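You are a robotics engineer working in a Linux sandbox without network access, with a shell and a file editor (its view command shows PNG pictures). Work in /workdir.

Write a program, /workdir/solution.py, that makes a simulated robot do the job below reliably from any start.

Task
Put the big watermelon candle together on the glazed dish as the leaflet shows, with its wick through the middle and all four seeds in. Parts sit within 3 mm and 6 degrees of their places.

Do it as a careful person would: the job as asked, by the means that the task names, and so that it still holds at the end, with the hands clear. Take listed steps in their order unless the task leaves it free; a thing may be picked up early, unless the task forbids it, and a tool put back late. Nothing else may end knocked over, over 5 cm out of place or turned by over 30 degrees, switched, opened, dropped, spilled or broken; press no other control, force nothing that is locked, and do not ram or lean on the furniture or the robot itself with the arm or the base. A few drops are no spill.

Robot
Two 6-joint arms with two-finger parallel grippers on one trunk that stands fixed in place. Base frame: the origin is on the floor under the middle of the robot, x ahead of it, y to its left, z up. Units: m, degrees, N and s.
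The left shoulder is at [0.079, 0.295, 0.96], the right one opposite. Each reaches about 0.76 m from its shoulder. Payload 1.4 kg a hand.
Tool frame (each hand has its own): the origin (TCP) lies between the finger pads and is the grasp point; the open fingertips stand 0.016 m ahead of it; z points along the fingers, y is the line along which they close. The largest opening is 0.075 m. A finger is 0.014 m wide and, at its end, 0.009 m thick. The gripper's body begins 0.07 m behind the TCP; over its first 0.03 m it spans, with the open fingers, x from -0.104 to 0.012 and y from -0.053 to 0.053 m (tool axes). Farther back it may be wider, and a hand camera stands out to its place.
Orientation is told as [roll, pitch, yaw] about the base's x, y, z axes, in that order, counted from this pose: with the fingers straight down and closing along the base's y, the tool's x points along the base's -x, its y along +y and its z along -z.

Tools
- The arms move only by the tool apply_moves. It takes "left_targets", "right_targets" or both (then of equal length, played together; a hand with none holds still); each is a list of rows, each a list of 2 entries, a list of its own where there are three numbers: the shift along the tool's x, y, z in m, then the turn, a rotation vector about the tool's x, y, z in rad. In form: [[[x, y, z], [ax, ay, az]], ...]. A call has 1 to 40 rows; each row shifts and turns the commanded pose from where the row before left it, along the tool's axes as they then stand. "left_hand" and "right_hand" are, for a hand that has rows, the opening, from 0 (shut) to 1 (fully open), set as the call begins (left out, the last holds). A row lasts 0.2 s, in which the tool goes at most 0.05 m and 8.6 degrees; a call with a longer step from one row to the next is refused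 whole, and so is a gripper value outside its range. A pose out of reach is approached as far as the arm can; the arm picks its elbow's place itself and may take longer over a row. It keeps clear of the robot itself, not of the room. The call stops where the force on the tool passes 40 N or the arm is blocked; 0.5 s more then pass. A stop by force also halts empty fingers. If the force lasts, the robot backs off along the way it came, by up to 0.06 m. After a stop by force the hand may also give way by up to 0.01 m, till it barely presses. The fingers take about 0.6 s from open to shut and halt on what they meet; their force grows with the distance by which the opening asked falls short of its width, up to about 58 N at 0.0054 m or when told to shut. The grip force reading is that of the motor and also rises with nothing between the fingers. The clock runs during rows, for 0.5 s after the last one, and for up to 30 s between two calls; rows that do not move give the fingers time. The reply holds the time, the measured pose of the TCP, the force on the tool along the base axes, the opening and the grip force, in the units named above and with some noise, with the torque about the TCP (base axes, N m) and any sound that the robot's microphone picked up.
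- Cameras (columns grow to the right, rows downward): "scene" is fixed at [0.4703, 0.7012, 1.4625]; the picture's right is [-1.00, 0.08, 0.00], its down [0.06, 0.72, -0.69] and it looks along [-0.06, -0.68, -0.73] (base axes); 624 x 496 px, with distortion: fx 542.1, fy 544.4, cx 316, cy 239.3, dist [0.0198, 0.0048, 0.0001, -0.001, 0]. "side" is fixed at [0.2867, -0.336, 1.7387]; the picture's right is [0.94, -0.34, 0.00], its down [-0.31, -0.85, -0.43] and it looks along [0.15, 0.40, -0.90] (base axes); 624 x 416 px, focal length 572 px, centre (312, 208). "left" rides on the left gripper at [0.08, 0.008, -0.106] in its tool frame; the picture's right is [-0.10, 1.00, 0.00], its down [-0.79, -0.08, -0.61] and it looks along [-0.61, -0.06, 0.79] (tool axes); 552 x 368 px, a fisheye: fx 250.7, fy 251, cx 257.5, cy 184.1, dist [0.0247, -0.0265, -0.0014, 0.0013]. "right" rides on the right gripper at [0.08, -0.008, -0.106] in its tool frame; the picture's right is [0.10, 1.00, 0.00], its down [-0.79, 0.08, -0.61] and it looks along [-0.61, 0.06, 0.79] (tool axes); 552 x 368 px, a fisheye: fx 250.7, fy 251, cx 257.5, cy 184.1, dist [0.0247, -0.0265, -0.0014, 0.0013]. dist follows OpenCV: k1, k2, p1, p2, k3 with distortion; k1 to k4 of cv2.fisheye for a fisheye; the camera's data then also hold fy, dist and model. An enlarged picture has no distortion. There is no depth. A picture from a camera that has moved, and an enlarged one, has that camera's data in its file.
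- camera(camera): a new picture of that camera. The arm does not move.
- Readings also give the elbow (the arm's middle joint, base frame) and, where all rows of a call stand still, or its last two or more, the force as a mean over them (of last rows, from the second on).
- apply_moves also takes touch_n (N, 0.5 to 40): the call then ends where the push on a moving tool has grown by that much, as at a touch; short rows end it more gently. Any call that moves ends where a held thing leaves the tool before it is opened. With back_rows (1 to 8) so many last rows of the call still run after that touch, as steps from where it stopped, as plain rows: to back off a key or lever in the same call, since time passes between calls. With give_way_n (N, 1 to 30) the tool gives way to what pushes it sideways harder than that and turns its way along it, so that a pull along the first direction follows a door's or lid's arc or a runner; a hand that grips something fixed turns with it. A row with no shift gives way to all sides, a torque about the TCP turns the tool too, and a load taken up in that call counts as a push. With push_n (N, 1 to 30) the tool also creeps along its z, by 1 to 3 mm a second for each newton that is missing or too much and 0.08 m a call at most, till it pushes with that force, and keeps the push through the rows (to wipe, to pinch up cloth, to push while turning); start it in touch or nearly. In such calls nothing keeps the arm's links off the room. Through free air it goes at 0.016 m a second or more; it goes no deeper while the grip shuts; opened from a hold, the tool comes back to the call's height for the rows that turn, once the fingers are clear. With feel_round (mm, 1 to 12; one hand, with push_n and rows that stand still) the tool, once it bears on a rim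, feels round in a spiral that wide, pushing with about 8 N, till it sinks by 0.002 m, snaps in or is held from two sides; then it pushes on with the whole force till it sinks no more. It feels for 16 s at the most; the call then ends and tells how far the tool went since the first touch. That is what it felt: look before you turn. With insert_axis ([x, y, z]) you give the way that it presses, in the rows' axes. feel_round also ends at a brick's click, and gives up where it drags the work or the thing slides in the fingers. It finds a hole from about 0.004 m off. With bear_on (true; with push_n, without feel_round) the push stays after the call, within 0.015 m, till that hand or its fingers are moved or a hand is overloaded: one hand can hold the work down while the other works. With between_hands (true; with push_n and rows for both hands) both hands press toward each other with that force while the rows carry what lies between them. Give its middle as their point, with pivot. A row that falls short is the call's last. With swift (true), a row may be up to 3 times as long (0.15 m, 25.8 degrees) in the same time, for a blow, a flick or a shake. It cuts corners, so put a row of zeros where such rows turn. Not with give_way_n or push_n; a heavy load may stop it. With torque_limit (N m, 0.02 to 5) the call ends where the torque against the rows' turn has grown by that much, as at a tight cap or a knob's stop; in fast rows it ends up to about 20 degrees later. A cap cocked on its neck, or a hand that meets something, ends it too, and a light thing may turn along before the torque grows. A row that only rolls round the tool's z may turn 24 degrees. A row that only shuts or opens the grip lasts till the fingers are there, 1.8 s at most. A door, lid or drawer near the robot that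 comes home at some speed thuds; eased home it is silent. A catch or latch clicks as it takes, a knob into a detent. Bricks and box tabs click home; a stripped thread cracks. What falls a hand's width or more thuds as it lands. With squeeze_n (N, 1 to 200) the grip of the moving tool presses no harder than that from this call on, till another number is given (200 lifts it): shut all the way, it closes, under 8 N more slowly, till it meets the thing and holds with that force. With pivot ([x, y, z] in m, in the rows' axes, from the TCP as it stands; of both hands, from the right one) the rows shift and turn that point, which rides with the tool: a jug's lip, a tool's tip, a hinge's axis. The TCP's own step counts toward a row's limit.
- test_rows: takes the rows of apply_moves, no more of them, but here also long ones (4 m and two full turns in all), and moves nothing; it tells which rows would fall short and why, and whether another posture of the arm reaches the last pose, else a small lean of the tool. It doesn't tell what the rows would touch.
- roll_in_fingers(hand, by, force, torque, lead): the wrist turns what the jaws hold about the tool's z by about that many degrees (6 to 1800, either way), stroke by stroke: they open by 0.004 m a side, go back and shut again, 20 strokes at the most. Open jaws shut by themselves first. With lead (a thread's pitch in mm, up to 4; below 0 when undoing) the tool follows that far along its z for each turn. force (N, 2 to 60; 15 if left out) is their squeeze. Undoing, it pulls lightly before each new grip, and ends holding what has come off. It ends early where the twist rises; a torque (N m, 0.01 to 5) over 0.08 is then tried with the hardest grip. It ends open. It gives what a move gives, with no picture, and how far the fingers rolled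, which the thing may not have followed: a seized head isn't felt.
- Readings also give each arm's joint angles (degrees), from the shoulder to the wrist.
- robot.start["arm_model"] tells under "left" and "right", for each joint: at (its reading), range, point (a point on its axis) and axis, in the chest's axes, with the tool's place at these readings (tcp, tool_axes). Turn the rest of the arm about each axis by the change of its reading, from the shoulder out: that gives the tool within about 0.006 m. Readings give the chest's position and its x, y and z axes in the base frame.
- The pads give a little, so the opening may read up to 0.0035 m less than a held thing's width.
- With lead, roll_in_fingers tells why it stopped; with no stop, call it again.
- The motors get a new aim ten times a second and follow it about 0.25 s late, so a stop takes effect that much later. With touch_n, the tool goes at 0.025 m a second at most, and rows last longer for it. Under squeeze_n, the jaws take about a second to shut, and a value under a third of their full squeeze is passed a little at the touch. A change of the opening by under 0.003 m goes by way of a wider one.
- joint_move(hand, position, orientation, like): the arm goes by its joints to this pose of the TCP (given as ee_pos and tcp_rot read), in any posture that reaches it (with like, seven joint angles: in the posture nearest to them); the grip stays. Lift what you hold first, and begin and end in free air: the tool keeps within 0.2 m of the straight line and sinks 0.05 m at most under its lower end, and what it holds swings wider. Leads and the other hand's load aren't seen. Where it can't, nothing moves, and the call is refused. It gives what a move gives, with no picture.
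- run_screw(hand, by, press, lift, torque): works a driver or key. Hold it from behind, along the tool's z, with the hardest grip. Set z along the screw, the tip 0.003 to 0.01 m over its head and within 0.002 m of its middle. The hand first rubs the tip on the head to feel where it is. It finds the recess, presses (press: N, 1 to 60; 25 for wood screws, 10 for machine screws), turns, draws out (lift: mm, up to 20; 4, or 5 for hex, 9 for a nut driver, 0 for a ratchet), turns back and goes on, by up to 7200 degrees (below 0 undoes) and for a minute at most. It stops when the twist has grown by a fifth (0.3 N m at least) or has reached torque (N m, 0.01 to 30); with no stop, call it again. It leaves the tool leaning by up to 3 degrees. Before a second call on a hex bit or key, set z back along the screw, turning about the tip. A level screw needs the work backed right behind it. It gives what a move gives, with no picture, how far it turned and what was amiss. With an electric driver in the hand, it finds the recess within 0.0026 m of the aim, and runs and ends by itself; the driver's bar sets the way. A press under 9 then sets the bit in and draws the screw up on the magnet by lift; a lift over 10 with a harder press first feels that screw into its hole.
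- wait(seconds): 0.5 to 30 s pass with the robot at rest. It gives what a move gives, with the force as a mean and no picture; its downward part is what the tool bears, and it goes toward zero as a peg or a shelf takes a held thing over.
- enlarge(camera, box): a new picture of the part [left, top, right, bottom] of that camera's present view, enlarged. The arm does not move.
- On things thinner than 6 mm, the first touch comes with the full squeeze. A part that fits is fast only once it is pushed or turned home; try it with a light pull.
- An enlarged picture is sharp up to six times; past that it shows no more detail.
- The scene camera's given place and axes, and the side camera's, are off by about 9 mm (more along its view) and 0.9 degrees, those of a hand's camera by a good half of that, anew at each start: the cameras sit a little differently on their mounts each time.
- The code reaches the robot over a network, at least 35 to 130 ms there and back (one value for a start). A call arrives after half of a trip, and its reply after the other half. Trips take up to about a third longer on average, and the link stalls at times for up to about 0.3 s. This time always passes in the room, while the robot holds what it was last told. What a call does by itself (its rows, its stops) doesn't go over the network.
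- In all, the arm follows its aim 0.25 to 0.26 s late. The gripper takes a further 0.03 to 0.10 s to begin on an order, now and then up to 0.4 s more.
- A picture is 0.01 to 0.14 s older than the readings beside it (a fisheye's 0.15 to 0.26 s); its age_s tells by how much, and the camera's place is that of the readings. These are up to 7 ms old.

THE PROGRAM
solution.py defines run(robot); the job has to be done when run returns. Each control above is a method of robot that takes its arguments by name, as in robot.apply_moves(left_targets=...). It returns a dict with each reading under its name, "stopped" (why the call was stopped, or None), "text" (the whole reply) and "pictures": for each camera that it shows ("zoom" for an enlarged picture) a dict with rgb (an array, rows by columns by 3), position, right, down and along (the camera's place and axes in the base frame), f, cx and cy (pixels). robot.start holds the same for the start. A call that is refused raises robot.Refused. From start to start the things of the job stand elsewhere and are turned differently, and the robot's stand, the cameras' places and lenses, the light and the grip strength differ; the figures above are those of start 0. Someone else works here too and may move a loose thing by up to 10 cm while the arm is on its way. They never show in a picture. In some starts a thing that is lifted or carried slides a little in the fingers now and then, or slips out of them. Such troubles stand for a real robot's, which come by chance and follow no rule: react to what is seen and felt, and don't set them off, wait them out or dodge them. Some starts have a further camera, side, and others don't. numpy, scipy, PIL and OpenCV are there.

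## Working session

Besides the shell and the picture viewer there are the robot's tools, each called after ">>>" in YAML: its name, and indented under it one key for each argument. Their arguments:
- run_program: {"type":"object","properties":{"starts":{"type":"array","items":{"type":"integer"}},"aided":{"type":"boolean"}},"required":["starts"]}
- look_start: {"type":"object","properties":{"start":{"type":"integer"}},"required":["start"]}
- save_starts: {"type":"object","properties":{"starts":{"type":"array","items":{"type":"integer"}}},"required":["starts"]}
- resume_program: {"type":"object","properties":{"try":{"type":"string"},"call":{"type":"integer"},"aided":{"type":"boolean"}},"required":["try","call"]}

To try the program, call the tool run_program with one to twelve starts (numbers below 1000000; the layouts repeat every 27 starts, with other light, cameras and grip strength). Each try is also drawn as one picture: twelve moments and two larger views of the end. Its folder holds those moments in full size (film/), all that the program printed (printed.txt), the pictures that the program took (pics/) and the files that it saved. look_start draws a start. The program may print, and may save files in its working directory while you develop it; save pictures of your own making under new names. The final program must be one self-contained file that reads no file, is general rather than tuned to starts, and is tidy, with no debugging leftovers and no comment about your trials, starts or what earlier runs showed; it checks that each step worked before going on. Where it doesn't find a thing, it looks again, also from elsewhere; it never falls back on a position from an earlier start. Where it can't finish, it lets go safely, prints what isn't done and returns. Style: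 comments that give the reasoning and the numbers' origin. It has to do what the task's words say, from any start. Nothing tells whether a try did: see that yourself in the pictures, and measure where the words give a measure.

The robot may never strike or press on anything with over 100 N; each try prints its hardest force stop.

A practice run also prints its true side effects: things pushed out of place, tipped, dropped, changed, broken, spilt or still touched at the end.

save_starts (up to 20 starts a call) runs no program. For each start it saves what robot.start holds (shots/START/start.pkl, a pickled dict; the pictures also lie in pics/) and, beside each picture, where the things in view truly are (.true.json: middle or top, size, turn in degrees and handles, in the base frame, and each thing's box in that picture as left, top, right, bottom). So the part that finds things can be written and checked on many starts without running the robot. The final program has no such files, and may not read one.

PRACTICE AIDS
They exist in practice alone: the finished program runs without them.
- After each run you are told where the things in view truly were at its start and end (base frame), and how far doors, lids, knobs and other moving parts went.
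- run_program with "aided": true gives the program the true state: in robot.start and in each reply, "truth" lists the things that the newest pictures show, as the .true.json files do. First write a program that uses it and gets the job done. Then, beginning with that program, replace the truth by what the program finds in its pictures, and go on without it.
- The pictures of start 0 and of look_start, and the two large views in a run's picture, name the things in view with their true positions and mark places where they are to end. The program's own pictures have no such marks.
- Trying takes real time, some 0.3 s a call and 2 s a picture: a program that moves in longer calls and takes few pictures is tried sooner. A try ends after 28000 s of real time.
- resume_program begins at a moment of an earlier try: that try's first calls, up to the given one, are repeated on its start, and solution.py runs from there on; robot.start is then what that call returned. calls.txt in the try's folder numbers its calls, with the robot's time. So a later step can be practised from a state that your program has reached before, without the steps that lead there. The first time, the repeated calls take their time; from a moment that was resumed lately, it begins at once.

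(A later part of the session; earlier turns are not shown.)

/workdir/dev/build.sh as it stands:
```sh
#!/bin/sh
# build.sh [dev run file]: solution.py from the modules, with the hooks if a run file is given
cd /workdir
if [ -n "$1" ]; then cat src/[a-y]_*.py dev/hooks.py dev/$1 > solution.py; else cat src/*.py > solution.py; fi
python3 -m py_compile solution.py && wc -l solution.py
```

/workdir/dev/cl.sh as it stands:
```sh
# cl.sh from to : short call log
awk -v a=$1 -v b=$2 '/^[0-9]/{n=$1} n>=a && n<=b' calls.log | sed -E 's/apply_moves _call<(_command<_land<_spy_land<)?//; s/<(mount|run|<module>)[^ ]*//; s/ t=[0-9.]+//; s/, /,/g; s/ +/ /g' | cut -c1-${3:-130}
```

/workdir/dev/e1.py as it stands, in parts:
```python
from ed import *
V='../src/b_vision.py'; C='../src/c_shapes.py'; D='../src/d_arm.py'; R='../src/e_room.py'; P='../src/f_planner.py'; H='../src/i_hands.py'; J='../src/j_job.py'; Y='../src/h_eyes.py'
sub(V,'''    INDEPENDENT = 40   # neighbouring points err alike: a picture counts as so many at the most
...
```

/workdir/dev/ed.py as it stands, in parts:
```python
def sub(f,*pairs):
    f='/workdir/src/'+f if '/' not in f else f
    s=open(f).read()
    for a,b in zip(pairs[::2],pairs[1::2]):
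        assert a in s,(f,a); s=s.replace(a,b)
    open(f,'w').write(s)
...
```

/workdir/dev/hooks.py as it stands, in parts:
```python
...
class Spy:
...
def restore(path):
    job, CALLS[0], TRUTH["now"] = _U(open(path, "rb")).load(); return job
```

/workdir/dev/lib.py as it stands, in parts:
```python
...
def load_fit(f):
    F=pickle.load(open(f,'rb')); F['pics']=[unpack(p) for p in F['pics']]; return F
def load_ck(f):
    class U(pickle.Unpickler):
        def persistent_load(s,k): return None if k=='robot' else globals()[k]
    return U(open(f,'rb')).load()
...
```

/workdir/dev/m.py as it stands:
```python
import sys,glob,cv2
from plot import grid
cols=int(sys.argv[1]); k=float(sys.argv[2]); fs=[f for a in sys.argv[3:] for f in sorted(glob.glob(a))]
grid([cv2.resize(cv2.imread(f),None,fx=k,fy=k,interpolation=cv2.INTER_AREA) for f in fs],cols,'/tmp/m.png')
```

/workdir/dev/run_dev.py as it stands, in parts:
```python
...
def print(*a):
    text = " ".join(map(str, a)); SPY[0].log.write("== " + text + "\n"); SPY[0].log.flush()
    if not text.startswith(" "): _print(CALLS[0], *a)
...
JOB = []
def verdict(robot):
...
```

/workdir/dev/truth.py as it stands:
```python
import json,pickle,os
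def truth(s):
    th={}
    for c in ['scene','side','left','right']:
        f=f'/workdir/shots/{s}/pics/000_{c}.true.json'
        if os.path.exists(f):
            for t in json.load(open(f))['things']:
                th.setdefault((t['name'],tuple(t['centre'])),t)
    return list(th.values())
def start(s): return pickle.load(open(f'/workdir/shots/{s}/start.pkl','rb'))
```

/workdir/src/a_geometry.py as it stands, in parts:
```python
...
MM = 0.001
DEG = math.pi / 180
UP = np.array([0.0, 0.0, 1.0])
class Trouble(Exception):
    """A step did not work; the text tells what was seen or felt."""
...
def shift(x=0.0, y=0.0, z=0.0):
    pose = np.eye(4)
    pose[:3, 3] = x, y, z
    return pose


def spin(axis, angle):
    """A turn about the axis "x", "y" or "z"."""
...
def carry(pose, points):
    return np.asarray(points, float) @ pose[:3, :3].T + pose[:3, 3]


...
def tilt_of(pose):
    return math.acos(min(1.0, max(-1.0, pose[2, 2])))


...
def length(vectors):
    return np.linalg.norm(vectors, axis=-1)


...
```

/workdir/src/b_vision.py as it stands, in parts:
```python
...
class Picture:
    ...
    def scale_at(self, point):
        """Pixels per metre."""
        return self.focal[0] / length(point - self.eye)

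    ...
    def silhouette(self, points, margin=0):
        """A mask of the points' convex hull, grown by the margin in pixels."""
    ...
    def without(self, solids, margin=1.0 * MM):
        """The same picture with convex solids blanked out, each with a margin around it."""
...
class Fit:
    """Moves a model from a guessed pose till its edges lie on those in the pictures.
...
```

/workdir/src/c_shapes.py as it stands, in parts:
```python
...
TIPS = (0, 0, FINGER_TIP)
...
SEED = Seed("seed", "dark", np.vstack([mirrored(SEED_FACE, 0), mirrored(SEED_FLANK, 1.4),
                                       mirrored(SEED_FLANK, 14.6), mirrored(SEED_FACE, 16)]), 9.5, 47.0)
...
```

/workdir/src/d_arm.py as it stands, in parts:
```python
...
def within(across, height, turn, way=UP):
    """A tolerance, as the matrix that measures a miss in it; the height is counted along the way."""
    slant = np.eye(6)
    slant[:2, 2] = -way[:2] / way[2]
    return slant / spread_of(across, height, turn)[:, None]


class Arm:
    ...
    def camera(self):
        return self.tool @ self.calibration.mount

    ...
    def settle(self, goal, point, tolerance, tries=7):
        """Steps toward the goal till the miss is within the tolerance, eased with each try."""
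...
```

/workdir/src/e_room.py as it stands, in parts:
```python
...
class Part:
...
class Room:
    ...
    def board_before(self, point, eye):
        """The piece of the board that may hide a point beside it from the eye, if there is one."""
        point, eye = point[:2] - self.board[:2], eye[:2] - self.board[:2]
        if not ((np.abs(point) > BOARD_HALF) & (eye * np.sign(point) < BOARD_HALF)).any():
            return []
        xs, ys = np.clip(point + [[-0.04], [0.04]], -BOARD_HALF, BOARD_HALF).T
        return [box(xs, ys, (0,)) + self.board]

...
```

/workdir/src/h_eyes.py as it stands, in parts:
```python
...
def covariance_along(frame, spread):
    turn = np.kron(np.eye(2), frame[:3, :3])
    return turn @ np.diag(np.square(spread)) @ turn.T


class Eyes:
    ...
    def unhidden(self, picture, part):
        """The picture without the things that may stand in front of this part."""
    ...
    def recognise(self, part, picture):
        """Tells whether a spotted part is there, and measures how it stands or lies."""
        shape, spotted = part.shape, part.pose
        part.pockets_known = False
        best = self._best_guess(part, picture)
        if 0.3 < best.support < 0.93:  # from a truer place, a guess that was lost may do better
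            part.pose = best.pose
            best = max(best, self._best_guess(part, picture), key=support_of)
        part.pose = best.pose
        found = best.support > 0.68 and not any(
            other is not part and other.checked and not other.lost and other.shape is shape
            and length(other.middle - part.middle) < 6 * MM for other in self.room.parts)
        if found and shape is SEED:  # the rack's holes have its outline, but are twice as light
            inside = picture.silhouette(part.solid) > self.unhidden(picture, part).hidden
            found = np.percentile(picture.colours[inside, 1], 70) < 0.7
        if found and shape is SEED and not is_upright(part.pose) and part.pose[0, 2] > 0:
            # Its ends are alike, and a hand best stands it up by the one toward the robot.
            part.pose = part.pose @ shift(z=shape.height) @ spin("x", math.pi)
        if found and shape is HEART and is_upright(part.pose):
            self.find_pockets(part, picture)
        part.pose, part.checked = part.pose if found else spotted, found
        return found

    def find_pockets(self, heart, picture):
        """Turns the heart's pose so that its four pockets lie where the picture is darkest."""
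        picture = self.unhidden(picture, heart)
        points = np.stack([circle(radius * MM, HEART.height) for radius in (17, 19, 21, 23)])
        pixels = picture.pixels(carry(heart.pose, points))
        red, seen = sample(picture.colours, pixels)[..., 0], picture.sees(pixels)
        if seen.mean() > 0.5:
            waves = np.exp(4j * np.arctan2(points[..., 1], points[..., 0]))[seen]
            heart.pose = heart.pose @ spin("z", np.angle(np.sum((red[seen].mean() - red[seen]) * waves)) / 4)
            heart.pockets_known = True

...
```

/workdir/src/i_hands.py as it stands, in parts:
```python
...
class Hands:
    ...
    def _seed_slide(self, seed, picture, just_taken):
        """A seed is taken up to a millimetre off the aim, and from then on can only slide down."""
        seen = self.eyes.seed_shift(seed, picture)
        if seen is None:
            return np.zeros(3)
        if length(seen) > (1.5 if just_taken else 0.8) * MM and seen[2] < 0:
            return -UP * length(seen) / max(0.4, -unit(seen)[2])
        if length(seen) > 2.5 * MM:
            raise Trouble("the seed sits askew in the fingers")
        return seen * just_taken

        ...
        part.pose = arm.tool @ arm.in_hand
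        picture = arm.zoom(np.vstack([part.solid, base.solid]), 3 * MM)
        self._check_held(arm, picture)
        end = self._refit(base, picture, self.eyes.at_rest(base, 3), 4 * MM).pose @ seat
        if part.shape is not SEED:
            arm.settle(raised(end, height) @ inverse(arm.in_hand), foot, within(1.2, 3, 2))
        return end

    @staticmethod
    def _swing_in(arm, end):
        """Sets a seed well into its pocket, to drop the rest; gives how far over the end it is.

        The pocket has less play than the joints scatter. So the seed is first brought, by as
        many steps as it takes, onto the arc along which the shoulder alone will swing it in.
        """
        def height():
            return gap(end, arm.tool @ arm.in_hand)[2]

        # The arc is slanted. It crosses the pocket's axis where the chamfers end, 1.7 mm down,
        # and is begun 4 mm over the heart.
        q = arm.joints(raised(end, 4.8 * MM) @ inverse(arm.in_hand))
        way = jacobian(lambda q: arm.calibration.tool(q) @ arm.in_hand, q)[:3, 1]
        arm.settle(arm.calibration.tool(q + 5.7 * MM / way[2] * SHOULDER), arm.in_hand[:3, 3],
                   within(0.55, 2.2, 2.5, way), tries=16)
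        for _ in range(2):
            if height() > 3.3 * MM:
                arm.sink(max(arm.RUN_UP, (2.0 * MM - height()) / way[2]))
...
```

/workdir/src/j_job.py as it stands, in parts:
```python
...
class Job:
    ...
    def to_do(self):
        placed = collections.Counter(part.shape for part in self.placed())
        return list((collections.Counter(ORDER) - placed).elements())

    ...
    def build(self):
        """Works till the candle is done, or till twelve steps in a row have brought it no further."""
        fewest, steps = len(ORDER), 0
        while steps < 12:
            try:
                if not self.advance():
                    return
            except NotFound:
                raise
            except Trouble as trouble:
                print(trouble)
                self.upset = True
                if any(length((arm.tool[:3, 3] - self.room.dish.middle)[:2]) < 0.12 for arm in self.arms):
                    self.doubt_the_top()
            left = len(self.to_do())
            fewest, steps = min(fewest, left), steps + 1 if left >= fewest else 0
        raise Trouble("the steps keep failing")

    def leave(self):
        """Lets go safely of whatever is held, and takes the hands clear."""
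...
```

```bash
cd /workdir/runs/028_start22; sh ../../dev/cl.sh 700 732 140; python3 ../../dev/m.py 5 0.45 'fit_07*seed*.jpg' 'fit_030[0-9]*seed_rec*.jpg' 'fit_031*seed_rec*.jpg' 'fit_032*seed_rec*.jpg'
```

```text
700 glide<_travel right n=7 p=[0.3451,-0.1189,0.8205] F=[-0.3,0.5,-1.0] w=0.0749 g=0.0 
 turn -0.1 -1.7 -1.2 3.0 0.1 -0.0 miss 0.00 -0.11 0.15 -0.22 -0.02 -0.16 mm [0.1 0.2 0. ]
701 glide<_travel right n=17 p=[0.3759,0.0066,0.8213] F=[0.1,0.2,-0.1] w=0.0749 g=0.0 
 turn 11.6 13.6 -23.2 9.9 0.1 48.8 miss 0.02 -0.09 0.11 0.04 0.13 -0.19 mm [-0.9 -0.2 0.1]
702 glide<_travel right n=10 p=[0.4058,0.0342,0.8157] F=[-2.3,-1.6,-0.5] w=0.0749 g=0.0 
 turn -0.5 10.1 -16.9 6.7 -0.1 0.7 miss -0.09 -0.08 0.03 0.10 0.07 0.08 mm [ 0.2 -0.7 0.5]
703 camera look<look<examine<search<bring_map_up_to_date<advance 
704 enlarge zoom<examine<search<bring_map_up_to_date<advance<_spy_advance 
705 glide<_travel right n=9 p=[0.3765,0.0065,0.8274] F=[0.5,1.0,-0.2] w=0.0749 g=0.0 
 turn 0.5 -10.5 16.2 -5.7 0.0 -0.5 miss 0.01 0.21 -0.35 0.41 0.09 -0.19 mm [-0.5 -0. -0.2]
706 glide<_travel right n=28 p=[0.3899,0.0292,0.8265] F=[-0.5,-1.7,0.1] w=0.0749 g=0.0 
 turn -5.1 2.7 -5.5 -12.1 -3.6 -114.4 miss 0.08 -0.12 0.29 -0.16 -0.14 -0.01 mm [-0.7 -0.3 -0.3]
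707 glide<_travel right n=7 p=[0.3906,0.0294,0.8119] F=[-0.1,0.0,-0.8] w=0.0749 g=0.1 
 turn -0.1 1.3 1.2 -2.5 0.1 -0.0 miss -0.02 -0.13 0.20 -0.18 -0.04 -0.09 mm [ 0.1 -0.2 0.2]
708 camera look<look<examine<search<bring_map_up_to_date<advance 
709 enlarge zoom<examine<search<bring_map_up_to_date<advance<_spy_advance 
== move seed
710 joint_move take_aim<take<move_one<_spy_move<advance<_spy_advance 
711 open_to<take<move_one<_spy_move<advance left n=3 p=[0.2805,0.3897,1.0007] F=[1.2,0.2,0.4] w=0.0315 g=0.0 
712 glide<_travel right n=7 p=[0.39,0.0283,0.8273] F=[-0.8,-0.9,0.2] w=0.0749 g=0.2 
 turn 0.0 -1.2 -1.5 2.7 -0.0 0.1 miss 0.00 -0.23 0.32 -0.12 -0.09 0.08 mm [-0.4 -0.8 0.3]
713 glide<_travel right n=24 p=[0.2781,-0.3721,1.001] F=[-1.4,-0.2,-0.6] w=0.0749 g=0.2 
 turn -61.2 -50.8 28.9 29.5 5.4 30.6 miss -0.17 -0.09 -0.15 0.25 0.17 0.50 mm [-0.6 -0.4 1. ]
714 glide<_travel left n=27 p=[0.692,0.1485,0.7785] F=[-0.8,0.5,-1.3] w=0.0315 g=0.1 
 turn -34.9 78.2 -61.5 -53.4 13.5 30.3 miss -0.02 0.02 0.16 0.38 -0.02 0.08 mm [-2.1 0.2 -2.1]
715 glide<_travel left n=7 p=[0.6987,0.1479,0.7652] F=[4.3,-0.9,-0.8] w=0.0315 g=0.2 
 turn 0.0 3.8 -4.5 0.1 0.0 -0.1 miss 0.08 0.14 -0.27 0.30 -0.02 -0.06 mm [-0.2 1. -0.5]
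716 camera look<look<_close_in<take<move_one<_spy_move 
717 step<settle left n=19 p=[0.6994,0.1479,0.751] F=[2.0,-0.3,0.1] w=0.0315 g=0.1 
 turn 0.0 0.0 5.0 -6.3 -0.7 -0.7 miss 0.09 -0.28 -0.23 0.34 -0.11 -0.13 mm [1.1 0.6 3.9]
718 step<settle left n=13 p=[0.6989,0.1473,0.7484] F=[-0.5,0.2,-0.4] w=0.0315 g=0.1 
 turn 0.0 0.0 0.9 -0.8 -0.7 0.0 miss 0.04 -0.06 -0.09 -0.04 -0.15 -0.02 mm [ 0.8 -0.2 1.3]
719 sink<sink_till_borne left n=9 p=[0.6984,0.1475,0.7473] F=[-1.5,0.7,1.9] w=0.0315 g=0.1 
 turn 0.0 0.8 0.0 0.0 0.0 0.0 miss -0.02 -0.71 0.02 0.02 0.10 0.01 mm [ 2.4 -0.6 7.8]
720 open_to<take<move_one<_spy_move<advance left n=3 p=[0.6983,0.1473,0.7473] F=[-0.7,-0.3,0.6] w=0.0131 g=31.0 
721 step<rise left n=13 p=[0.6996,0.1467,0.7709] F=[1.2,-0.5,0.2] w=0.0131 g=30.6 
 turn 0.0 -2.3 0.0 2.4 0.0 -0.2 miss -0.02 -0.30 -0.04 -0.15 -0.03 -0.05 mm [ 1.5 -0.8 3.9]
722 glide<_travel left n=10 p=[0.6921,0.1496,0.8626] F=[5.7,-2.8,0.9] w=0.0131 g=31.0 
 turn 0.1 -10.2 -0.0 10.2 -0.0 0.0 miss 0.06 -0.31 0.11 -0.38 -0.17 0.02 mm [ 1.5 -0.2 3.5]
723 glide<_travel left n=20 p=[0.4058,-0.0738,0.8612] F=[1.5,-2.6,0.7] w=0.0131 g=31.2 
 turn -40.2 -25.2 43.2 -2.2 26.3 34.8 miss 0.01 0.25 -0.10 -0.05 -0.05 -0.04 mm [ 0.1 -0.3 -1.5]
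724 glide<_travel left n=10 p=[0.4049,-0.0735,0.7718] F=[0.5,0.2,-0.2] w=0.0131 g=30.9 
 turn -0.1 9.6 5.6 -15.2 0.1 0.2 miss -0.02 0.13 0.03 -0.07 0.18 -0.01 mm [-0. 0.5 -0.9]
725 step<reaches left n=11 p=[0.4051,-0.0755,0.7638] F=[-0.8,-0.5,-0.6] w=0.0131 g=31.1 
 turn 0.0 1.2 0.0 -1.6 -0.3 0.0 miss -0.03 -0.08 0.05 0.01 0.05 0.05 mm [-0.2 -0. 0.4]
726 sink<sink_till_borne left n=10 p=[0.4042,-0.0733,0.7583] F=[-0.5,0.7,0.7] w=0.0131 g=30.9 
 turn 0.0 1.1 0.0 0.0 0.0 0.0 miss 0.06 -0.44 -0.05 0.07 -0.04 -0.01 mm [ 1.2 -1. 3.7]
727 sink<sink_till_borne left n=10 p=[0.4039,-0.0736,0.7581] F=[-1.0,2.1,2.0] w=0.0131 g=31.1 
 turn 0.0 1.1 0.0 0.0 0.0 0.0 miss -0.07 -1.06 -0.01 -0.03 0.06 -0.00 mm [ 1.9 -3.6 9. ]
728 open_to<withdraw<let_go<put_down<move_one left n=3 p=[0.4042,-0.0728,0.7583] F=[-0.3,0.2,1.5] w=0.0221 g=0.1 
729 step<rise left n=14 p=[0.4039,-0.0712,0.7775] F=[-0.6,-0.5,0.1] w=0.0221 g=0.0 
 turn 0.0 -2.9 0.0 2.7 0.0 -0.4 miss 0.04 0.21 -0.04 0.14 -0.02 -0.34 mm [-0.3 1.3 -1.8]
== GIVE UP the steps keep failing
730 glide<_travel left n=9 p=[0.377,-0.0408,0.7917] F=[-0.3,0.8,-0.7] w=0.0221 g=0.0 
 turn -0.7 -8.8 12.5 -3.3 0.3 0.8 miss 0.04 -0.12 0.46 -0.57 -0.16 -0.20 mm [-0.3 0.6 -0.6]
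731 glide<_travel left n=25 p=[0.2803,0.3903,0.999] F=[-1.5,0.6,-1.5] w=0.0221 g=0.0 
 turn 75.6 -43.7 -1.0 67.4 -39.1 -64.7 miss 0.08 0.12 0.02 -0.10 -0.00 -0.12 mm [ 0.3 0.6 -0.5]
== left: ['seed','seed']
732 camera verdict 
```

View /tmp/m.png

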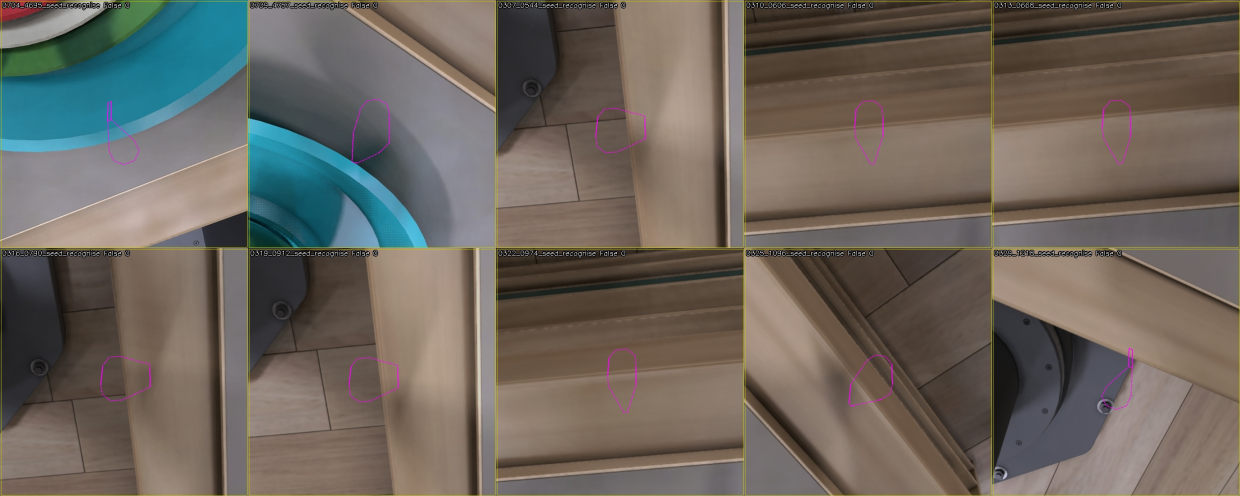

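```bash
cd /workdir/dev; cat > /tmp/a.py <<'E'
import sys,re; sys.path.insert(0,'/workdir/dev')
from lib import *
out=[]
for f in sorted(glob.glob('/workdir/runs/0[12]*/fit_*seed_recognise.pkl')):
    F=load_fit(f); p=F['pics'][0]
    if not F['ok'] or not F['truth']: continue
    pose=F['pose']; mid=carry(pose,SEED.middle)
    d=min([length(np.array(t['centre'])-mid) for t in F['truth'] if 'seed' in t['name']],default=9)
    solid=carry(pose,SEED.solid)
    s=p.silhouette(solid); inside=s>p.hidden
    ring=(p.silhouette(solid,4*MM*p.scale_at(mid))>p.silhouette(solid,1.5*MM*p.scale_at(mid)))>p.hidden
    if not inside.any(): continue
    r=p.colours[...,0]
    a=np.percentile(p.colours[inside,1],70); rr=np.percentile(r[ring],70)
    out.append((d<.025,np.percentile(r[inside],70)/rr,np.percentile(r[inside],50)/rr,np.percentile(r[inside],85)/rr,a,np.percentile(r[inside],70),f.split('/')[-2]+' '+f.split('fit_')[1][:4],round(tilt_of(pose)/DEG)))
T=sorted([o for o in out if o[0]],reverse=True); Fa=sorted(o for o in out if not o[0])
print(len(T),len(Fa))
for o in T[:10]+Fa[:14]: print(o[0],*[f'{x:.2f}' for x in o[1:6]],*o[6:])
E
OMP_NUM_THREADS=1 python3 /tmp/a.py
```

```text
147 23
True 0.99 0.49 1.01 0.92 0.97 025_start22 0218 89
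True 0.77 0.38 0.87 0.81 0.85 025_start26 0187 0
True 0.61 0.48 0.77 0.34 0.37 023_start3 0188 0
True 0.54 0.49 0.60 0.32 0.34 022_start3 0194 1
True 0.54 0.48 0.61 0.35 0.37 023_start3 0185 1
True 0.53 0.52 0.59 0.32 0.34 022_start24 0187 0
True 0.53 0.38 0.55 0.51 0.51 024_start15 0172 0
True 0.52 0.51 0.59 0.31 0.32 023_start24 0187 0
True 0.52 0.50 0.57 0.27 0.28 019_start1 0174 1
True 0.52 0.44 0.55 0.33 0.34 022_start6 0194 1
False 0.49 0.40 0.55 0.69 0.56 019_start1 0238 0
False 0.57 0.55 0.57 0.60 0.29 019_start3 0236 90
False 0.59 0.50 0.95 0.54 0.61 028_start22 0451 0
False 0.65 0.52 0.94 0.65 0.81 028_start22 0396 0
False 0.68 0.53 0.97 0.60 0.76 028_start22 0599 0
False 0.70 0.53 0.97 0.61 0.78 028_start22 0553 1
False 0.72 0.54 0.96 0.63 0.82 028_start22 0519 1
False 0.72 0.53 0.93 0.58 0.76 028_start22 0536 1
False 0.73 0.50 0.97 0.60 0.77 019_start4 0302 0
False 0.73 0.52 0.94 0.58 0.79 028_start22 0413 1
False 0.76 0.71 0.79 0.85 0.84 019_start1 0208 90
False 0.79 0.53 0.98 0.67 0.89 028_start22 0470 1
False 0.85 0.52 0.96 0.63 0.82 028_start22 0430 0
False 0.89 0.49 1.00 0.69 0.90 019_start4 0413 1
```

```bash
cd /workdir/runs; grep -l "left the tool\|slipped" */calls.log | while read f; do echo $f; n=$(grep -n "slipped" $f | head -1 | cut -d: -f1); sed -n "$((n-12)),${n}p" $f | grep -v "^     turn" | sed -E 's/apply_moves _call<(_command<_land<_spy_land<)?//' | cut -c1-170; done; grep -h "DROP" */printed.txt
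```

```text
016_start1/calls.log
019_start4/calls.log
59 step<settle left n=19 t=142.8 p=[0.5176, 0.3675, 0.7947] F=[2.2, 0.2, 0.0] w=0.0256 g=0.0  
60 step<settle left n=12 t=145.8 p=[0.5176, 0.3682, 0.7939] F=[-1.4, -0.3, 0.4] w=0.0256 g=0.1  
61 enlarge zoom<take<move_one<_spy_move<build<run 
62 open_to<take<move_one<_spy_move<build left n=3 t=148.1 p=[0.5176, 0.3684, 0.794] F=[-1.7, -0.2, -0.7] w=0.0087 g=29.7  
63 step<rise left n=13 t=151.3 p=[0.5156, 0.3672, 0.805] F=[1.6, 0.6, -2.1] w=0.0087 g=29.5  
64 enlarge zoom<take<move_one<_spy_move<build<run 
65 glide<_travel left n=9 t=154.1 p=[0.5149, 0.3684, 0.8578] F=[4.7, 1.7, -0.6] w=0.0087 g=29.9  
66 glide<_travel left n=18 t=157.1 p=[0.4256, 0.1598, 0.8739] F=[-2.7, 1.6, 0.1] w=0.0001 g=35.6 stopped in row 12 (left hand): the held thing left the tool; the commande
== the rind slipped out of the fingers
023_start5/calls.log
153 step<settle left n=15 t=342.8 p=[0.566, 0.1181, 0.7946] F=[1.1, -0.3, -0.5] w=0.075 g=0.1  
154 step<settle left n=12 t=345.8 p=[0.5654, 0.1187, 0.7936] F=[1.2, -0.5, -0.2] w=0.075 g=0.0  
155 enlarge zoom<take<move_one<_spy_move<build<run 
156 open_to<take<move_one<_spy_move<build left n=3 t=348.1 p=[0.5654, 0.1184, 0.7936] F=[0.5, 0.3, -0.2] w=0.0567 g=25.6  
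157 step<rise left n=13 t=351.3 p=[0.5614, 0.1193, 0.807] F=[1.0, -1.2, -1.7] w=0.0567 g=26.2  
158 enlarge zoom<take<move_one<_spy_move<build<run 
159 glide<_travel left n=7 t=353.9 p=[0.5643, 0.1185, 0.8278] F=[0.3, 0.8, -0.2] w=0.0252 g=0.1 stopped in row 7 (left hand): the held thing left the tool; the commanded 
== the left arm was stopped: stopped in row 7 (left hand): the held thing left the tool; the commanded pose is now the measured one
160 joint_move take_aim<recover<_spy_recover<build<run<run 
== the heart slipped out of the fingers
023_start6/calls.log
150 camera look<look<take<move_one<_spy_move<build 
151 enlarge zoom<take<move_one<_spy_move<build<run 
152 step<settle right n=18 t=345.1 p=[0.288, -0.2271, 0.8003] F=[1.1, -0.4, -0.7] w=0.0749 g=0.1  
153 step<settle right n=12 t=348.3 p=[0.2859, -0.2276, 0.7998] F=[-0.5, -0.4, -0.4] w=0.0749 g=0.1  
154 enlarge zoom<take<move_one<_spy_move<build<run 
155 open_to<take<move_one<_spy_move<build right n=3 t=350.7 p=[0.2861, -0.2276, 0.7998] F=[-0.1, -0.4, -0.6] w=0.0568 g=20.7  
156 step<rise right n=15 t=353.2 p=[0.2844, -0.2283, 0.8171] F=[0.2, -0.1, 0.6] w=0.0332 g=0.0 stopped in row 10 (right hand): the held thing left the tool; the commanded
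== the right arm was stopped: stopped in row 10 (right hand): the held thing left the tool; the commanded pose is now the measured one
157 joint_move take_aim<recover<_spy_recover<build<run<run 
158 joint_move take_aim<recover<_spy_recover<build<run<run 
== the heart slipped out of the fingerssed: invalid option -- '1'
Usage: sed [OPTION]... {script-only-if-no-other-script} [input-file]...

  -n, --quiet, --silent
                 suppress automatic printing of pattern space
      --debug
                 annotate program execution
  -e script, --expression=script
                 add the script to the commands to be executed
  -f script-file, --file=script-file
                 add the contents of script-file to the commands to be executed
  --follow-symlinks
                 follow symlinks when processing in place
  -i[SUFFIX], --in-place[=SUFFIX]
                 edit files in place (makes backup if SUFFIX supplied)
  -l N, --line-length=N
                 specify the desired line-wrap length for the 'l' command
  --posix
                 disable all GNU extensions.
  -E, -r, --regexp-extended
                 use extended regular expressions in the script
                 (for portability use POSIX -E).
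  -s, --separate
                 consider files as separate rather than as a single,
                 continuous long stream.
      --sandbox
                 operate in sandbox mode (disable e/r/w commands).
  -u, --unbuffered
                 load minimal amounts of data from the input files and flush
                 the output buffers more often
  -z, --null-data
                 separate lines by NUL characters
      --help     display this help and exit
      --version  output version information and exit

If no -e, --expression, -f, or --file option is given, then the first
non-option argument is taken as the sed script to interpret.  All
remaining arguments are names of input files; if no input files are
specified, then the standard input is read.

GNU sed home page: <https://www.gnu.org/software/sed/>.
General help using GNU software: <https://www.gnu.org/gethelp/>.
```

```bash
cd /workdir/dev; cat ed.py; cat > /tmp/e.py <<'E'
import sys; sys.path.insert(0,'/workdir/dev')
from ed import *
sub('h_eyes.py','''        if found and shape is SEED:  # the rack's holes have its outline, but are twice as light
            inside = picture.silhouette(part.solid) > self.unhidden(picture, part).hidden
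            found = np.percentile(picture.colours[inside, 1], 70) < 0.7
''','''        if found and shape is SEED:
            found = self._is_dark_all_over(part, self.unhidden(picture, part))
''','''    def find_pockets(self''','''    @staticmethod
    def _is_dark_all_over(seed, picture):
        """The rack's holes have much of a seed's outline, but only their middles are dark."""
        inside, near, far = (picture.silhouette(seed.solid, margin * MM * picture.scale_at(seed.middle))
                             > picture.hidden for margin in (0, 1.5, 4))
        light, around = picture.colours.max(-1), far & ~near
        return (inside.any() and around.any()
                and np.percentile(light[inside], 85) < 0.85 * np.percentile(light[around], 70))

    def find_pockets(self''','''    @staticmethod
    def seed_shift(''','''    @staticmethod
    def is_askew(seed, picture):
        """Whether the fingers have turned a seed till one of its long flanks lies on a pad."""
        spread = covariance_along(seed.pose, [1 * MM, 0.4 * MM, 0.5 * MM, 0.5 * DEG, 1 * DEG, 1 * DEG])
        poses = [seed.pose @ shift(*SEED.FLATS) @ spin("z", turn * DEG) @ shift(*-SEED.FLATS)
                 for turn in (0, 21.5, -21.5)]
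        square, *turned = (Fit([picture], SEED.edges, pose, spread, 1.5 * MM).support for pose in poses)
        return max(turned) > max(square, 0.72)

    @staticmethod
    def seed_shift(''')
sub('i_hands.py','''        seen = self.eyes.seed_shift(seed, picture)
''','''        if just_taken and self.eyes.is_askew(seed, picture):
            raise Trouble("the seed has turned in the fingers")
        seen = self.eyes.seed_shift(seed, picture)
''')
sub('j_job.py','twelve steps in a row','twenty steps in a row','while steps < 12','while steps < 20')
E
python3 /tmp/e.py
cat > /tmp/a.py <<'E'
import sys,re; sys.path.insert(0,'/workdir/dev')
from lib import *
out=[]
for f in sorted(glob.glob('/workdir/runs/02*/fit_*seed_recognise.pkl')):
    F=load_fit(f); p=F['pics'][0]
    if not F['ok'] or not F['truth']: continue
    pose=F['pose']; mid=carry(pose,SEED.middle)
    d=min([length(np.array(t['centre'])-mid) for t in F['truth'] if 'seed' in t['name']],default=9)
    room=load_ck(sorted(glob.glob(f.split('fit_')[0]+'ck_*'))[0])[0].room if pose[2,3]<.737 and glob.glob(f.split('fit_')[0]+'ck_*') else None
    part=Part(SEED,pose)
    if room: p=p.without(room.board_before(part.middle,p.eye))
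    if Eyes._is_dark_all_over(part,p)!=(d<.025): print(f,d)
E
OMP_NUM_THREADS=1 python3 /tmp/a.py
cat > run_askew.py <<'E'
import os
RESUME = "/workdir/runs/028_start2/ck_CALL.pkl"
_close_in = Hands._close_in
TURNS = [21, -21, 0, -21, 21, 0, 21, -21, 0, 14, -14, 0]
def _askew(self, part, hold):
    _close_in(self, part, hold)
    if part.shape is SEED and hold.exact and part.pose[2, 3] < .75:
        a = TURNS.pop(0) if TURNS else 0
        if a:
            part.pose = part.pose @ shift(*SEED.FLATS) @ spin("z", a * DEG) @ shift(*-SEED.FLATS)
            hold.arm.settle(part.pose @ hold.grip, TIPS, within(1.5, 1.8, 2))
        print("turn", a, "tip" if (hold.arm.camera[:3, 3] - part.middle) @ part.pose[:3, 0] > 0 else "back")
Hands._close_in = _askew
@guarded
def run(robot):
    robot = Spy(robot); job = restore(RESUME); JOB.append(job)
    try: job.build()
    except Trouble as trouble: print("GIVE UP", trouble)
    job.leave(); print("left:", [shape.name for shape in job.to_do()]); verdict(robot)
E
ls ../runs/028_start2/ck_*; grep -n "^== move" ../runs/028_start2/calls.log
```

```text
def sub(f,*pairs):
    f='/workdir/src/'+f if '/' not in f else f
    s=open(f).read()
    for a,b in zip(pairs[::2],pairs[1::2]):
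        assert a in s,(f,a); s=s.replace(a,b)
    open(f,'w').write(s)
def between(f,a,b,new):
    f='/workdir/src/'+f if '/' not in f else f
    s=open(f).read(); i=s.index(a); j=s.index(b,i) if b else len(s); open(f,'w').write(s[:i]+new+s[j:])
../runs/028_start2/ck_0051.pkl
../runs/028_start2/ck_0058.pkl
../runs/028_start2/ck_0109.pkl
../runs/028_start2/ck_0136.pkl
../runs/028_start2/ck_0170.pkl
../runs/028_start2/ck_0207.pkl
../runs/028_start2/ck_0247.pkl
../runs/028_start2/ck_0271.pkl
../runs/028_start2/ck_0299.pkl
../runs/028_start2/ck_0320.pkl
../runs/028_start2/ck_0355.pkl
../runs/028_start2/ck_0364.pkl
74:== move rind
122:== move rind
169:== move pith
222:== move wick
271:== move heart
359:== move seed
402:== move seed
443:== move seed
492:== move seed
537:== move seed
```

```bash
cd /workdir; sed -i 's/ck_CALL/ck_0207/' dev/run_askew.py; sh dev/build.sh run_askew.py
```

```text
2665 solution.py
```

>>> resume_program:
  try: "028_start2"
  call: 207
  aided: true

```text
start 2: the program ran to its end; ended at 478 s after 0 calls; force stops 0; side effects: none; picture: runs/029_start2/film.png
truly, at the start (base frame, m): wax rind shell middle [0.603, 0.164, 0.761], turned 162.0 degrees; wax pith shell middle [0.443, 0.241, 0.763], turned -171.0 degrees; short wick middle [0.512, 0.04, 0.773], turned -111.0 degrees; wax melon heart middle [0.631, -0.139, 0.766], turned 7.0 degrees; wax seed middle [0.512, 0.107, 0.747], turned -100.0 degrees; wax seed middle [0.545, -0.268, 0.747], turned -75.0 degrees; wax seed middle [0.552, -0.3, 0.747], turned -41.0 degrees; wax seed middle [0.646, -0.332, 0.747], turned -105.0 degrees; glazed candle dish middle [0.485, -0.07, 0.749], turned -90.0 degrees; melon board middle [0.535, -0.07, 0.737], turned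 -90.0 degrees
truly, at the end (base frame, m): wax rind shell middle [0.486, -0.069, 0.771], turned 77.0 degrees; wax pith shell middle [0.487, -0.069, 0.78], turned 73.0 degrees; short wick middle [0.486, -0.07, 0.796], turned -67.0 degrees; wax melon heart middle [0.487, -0.069, 0.789], turned 84.0 degrees; wax seed middle [0.512, 0.107, 0.747], turned -99.0 degrees; wax seed middle [0.545, -0.268, 0.747], turned -75.0 degrees; wax seed middle [0.552, -0.3, 0.747], turned -41.0 degrees; wax seed middle [0.646, -0.332, 0.747], turned -105.0 degrees; glazed candle dish middle [0.485, -0.07, 0.749], turned -90.0 degrees; melon board middle [0.535, -0.07, 0.737], turned -90.0 degrees; melon leaflet middle [0.807, -0.128, 0.863], turned -89.0 degrees
EXC NameError("name 'JOB' is not defined") at call 207 run:2662<run:2629
```

```bash
cd /workdir; head -5 dev/run_dev.py | cut -c1-100; python3 - <<'E'
s=open('/workdir/dev/run_askew.py').read(); s=s[:s.index('@guarded')]; open('/workdir/dev/run_askew.py','w').write(s)
E
cat > dev/build.sh <<'E'
#!/bin/sh
# build.sh [run_dev.py [extra.py]]: solution.py from the modules, with the hooks if a run file is given
cd /workdir
if [ -n "$1" ]; then cat src/[a-y]_*.py dev/hooks.py dev/$1 ${2:+dev/$2} > solution.py; else cat src/*.py > solution.py; fi
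python3 -m py_compile solution.py && wc -l solution.py
E
sh dev/build.sh run_dev.py run_askew.py
```

```text
RESUME = None
_move_one = Job.move_one
def _spy_move(self, shape, base):
    SPY[0].log.write(f"== move {shape.name}\n"); return _move_one(self, shape, base)
Job.move_one = _spy_move
2705 solution.py
```

>>> resume_program:
  try: "028_start2"
  call: 207
  aided: true

```text
start 2: the program ran to its end; ended at 1637 s after 481 calls; force stops 0; side effects: none; picture: runs/030_start2/film.png
truly, at the start (base frame, m): wax rind shell middle [0.603, 0.164, 0.761], turned 162.0 degrees; wax pith shell middle [0.443, 0.241, 0.763], turned -171.0 degrees; short wick middle [0.512, 0.04, 0.773], turned -111.0 degrees; wax melon heart middle [0.631, -0.139, 0.766], turned 7.0 degrees; wax seed middle [0.512, 0.107, 0.747], turned -100.0 degrees; wax seed middle [0.545, -0.268, 0.747], turned -75.0 degrees; wax seed middle [0.552, -0.3, 0.747], turned -41.0 degrees; wax seed middle [0.646, -0.332, 0.747], turned -105.0 degrees; glazed candle dish middle [0.485, -0.07, 0.749], turned -90.0 degrees; melon board middle [0.535, -0.07, 0.737], turned -90.0 degrees
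truly, at the end (base frame, m): wax rind shell middle [0.486, -0.069, 0.771], turned 77.0 degrees; wax pith shell middle [0.485, -0.07, 0.78], turned 73.0 degrees; short wick middle [0.485, -0.07, 0.796], turned -67.0 degrees; wax melon heart middle [0.485, -0.07, 0.789], turned 83.0 degrees; wax seed middle [0.496, -0.084, 0.817], turned -51.0 degrees; wax seed middle [0.471, -0.081, 0.817], turned -142.0 degrees; wax seed middle [0.474, -0.056, 0.817], turned 128.0 degrees; wax seed middle [0.499, -0.059, 0.817], turned 38.0 degrees
232 the left arm does not reach
249 turn -21 tip
252 the seed has turned in the fingers
279 turn 0 tip
308 turn -21 back
311 the seed has turned in the fingers
335 turn 21 back
338 the seed has turned in the fingers
368 turn 0 back
401 turn 21 tip
404 the seed has turned in the fingers
429 turn -21 tip
432 the seed has turned in the fingers
461 turn 0 tip
508 turn 14 tip
511 the seed has turned in the fingers
545 turn -14 back
548 the seed has turned in the fingers
570 the seed is not where it was seen
587 the seed is not where it was seen
605 the seed is not where it was seen
622 turn 0 back
646 turn 0 tip
687 left: []
```

```bash
cd /workdir/runs/030_start2; grep -E "^0(56|57|58|59|60|61|62)" fits.log | grep seed | grep -v best_guess | cut -c1-140 | awk 'NR%3==1' | head -12; python3 ../../dev/m.py 5 0.45 'fit_056*seed_rec*.jpg' 'fit_0570_*seed__refit.jpg' 'fit_058*seed_rec*.jpg' 'fit_059*seed_rec*.jpg' 'fit_06[01]*seed_rec*.jpg' '../028_start4/fit_0216*.jpg'
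```

```text
0568_0733_seed__refit _close_in sup 0.72 n 129 moved [-0.7 -0.3  0.1 -0.1  1.   1.4] at [ 440.2 -279.9  739.1]
0570_0736_seed__refit _close_in sup 0.50 n 137 moved [-0.7 -0.5  0.2  0.1 -0.  -0.4] at [ 440.3 -280.4  739.2]
0570_0739_seed__refit _close_in sup 0.48 n 137 moved [ 0.1  0.1  0.4  0.1 -0.  -0.5] at [ 440.3 -280.6  739.4]
0587_0758_seed__refit _close_in sup 0.47 n 137 moved [-0.3 -0.2  0.2  0.4 -0.1 -0.8] at [ 439.8 -281.1  739.2]
0587_0761_seed__refit _close_in sup 0.49 n 137 moved [ 0.5 -0.   0.1  0.4 -0.2 -0.8] at [ 439.8 -280.8  739.2]
0605_0780_seed__refit _close_in sup 0.55 n 137 moved [-0.   0.4  0.4  0.3 -0.3 -0.8] at [ 439.9 -279.7  739.4]
0605_0783_seed__refit _close_in sup 0.55 n 137 moved [-0.1 -0.1  0.1  0.3 -0.3 -0.8] at [ 439.9 -279.4  739.1]
0620_0802_seed__refit _close_in sup 0.96 n 125 moved [ 0.1 -0.5 -0.   0.1 -0.1 -0.3] at [ 440.3 -279.7  738.9]
0625_0805__is_askew _seed_slide sup 0.48 n 27 moved [ 0.1  0.2 -0.1 -0.   0.1  0.3] at [ 440.4 -279.4  758.1]
```

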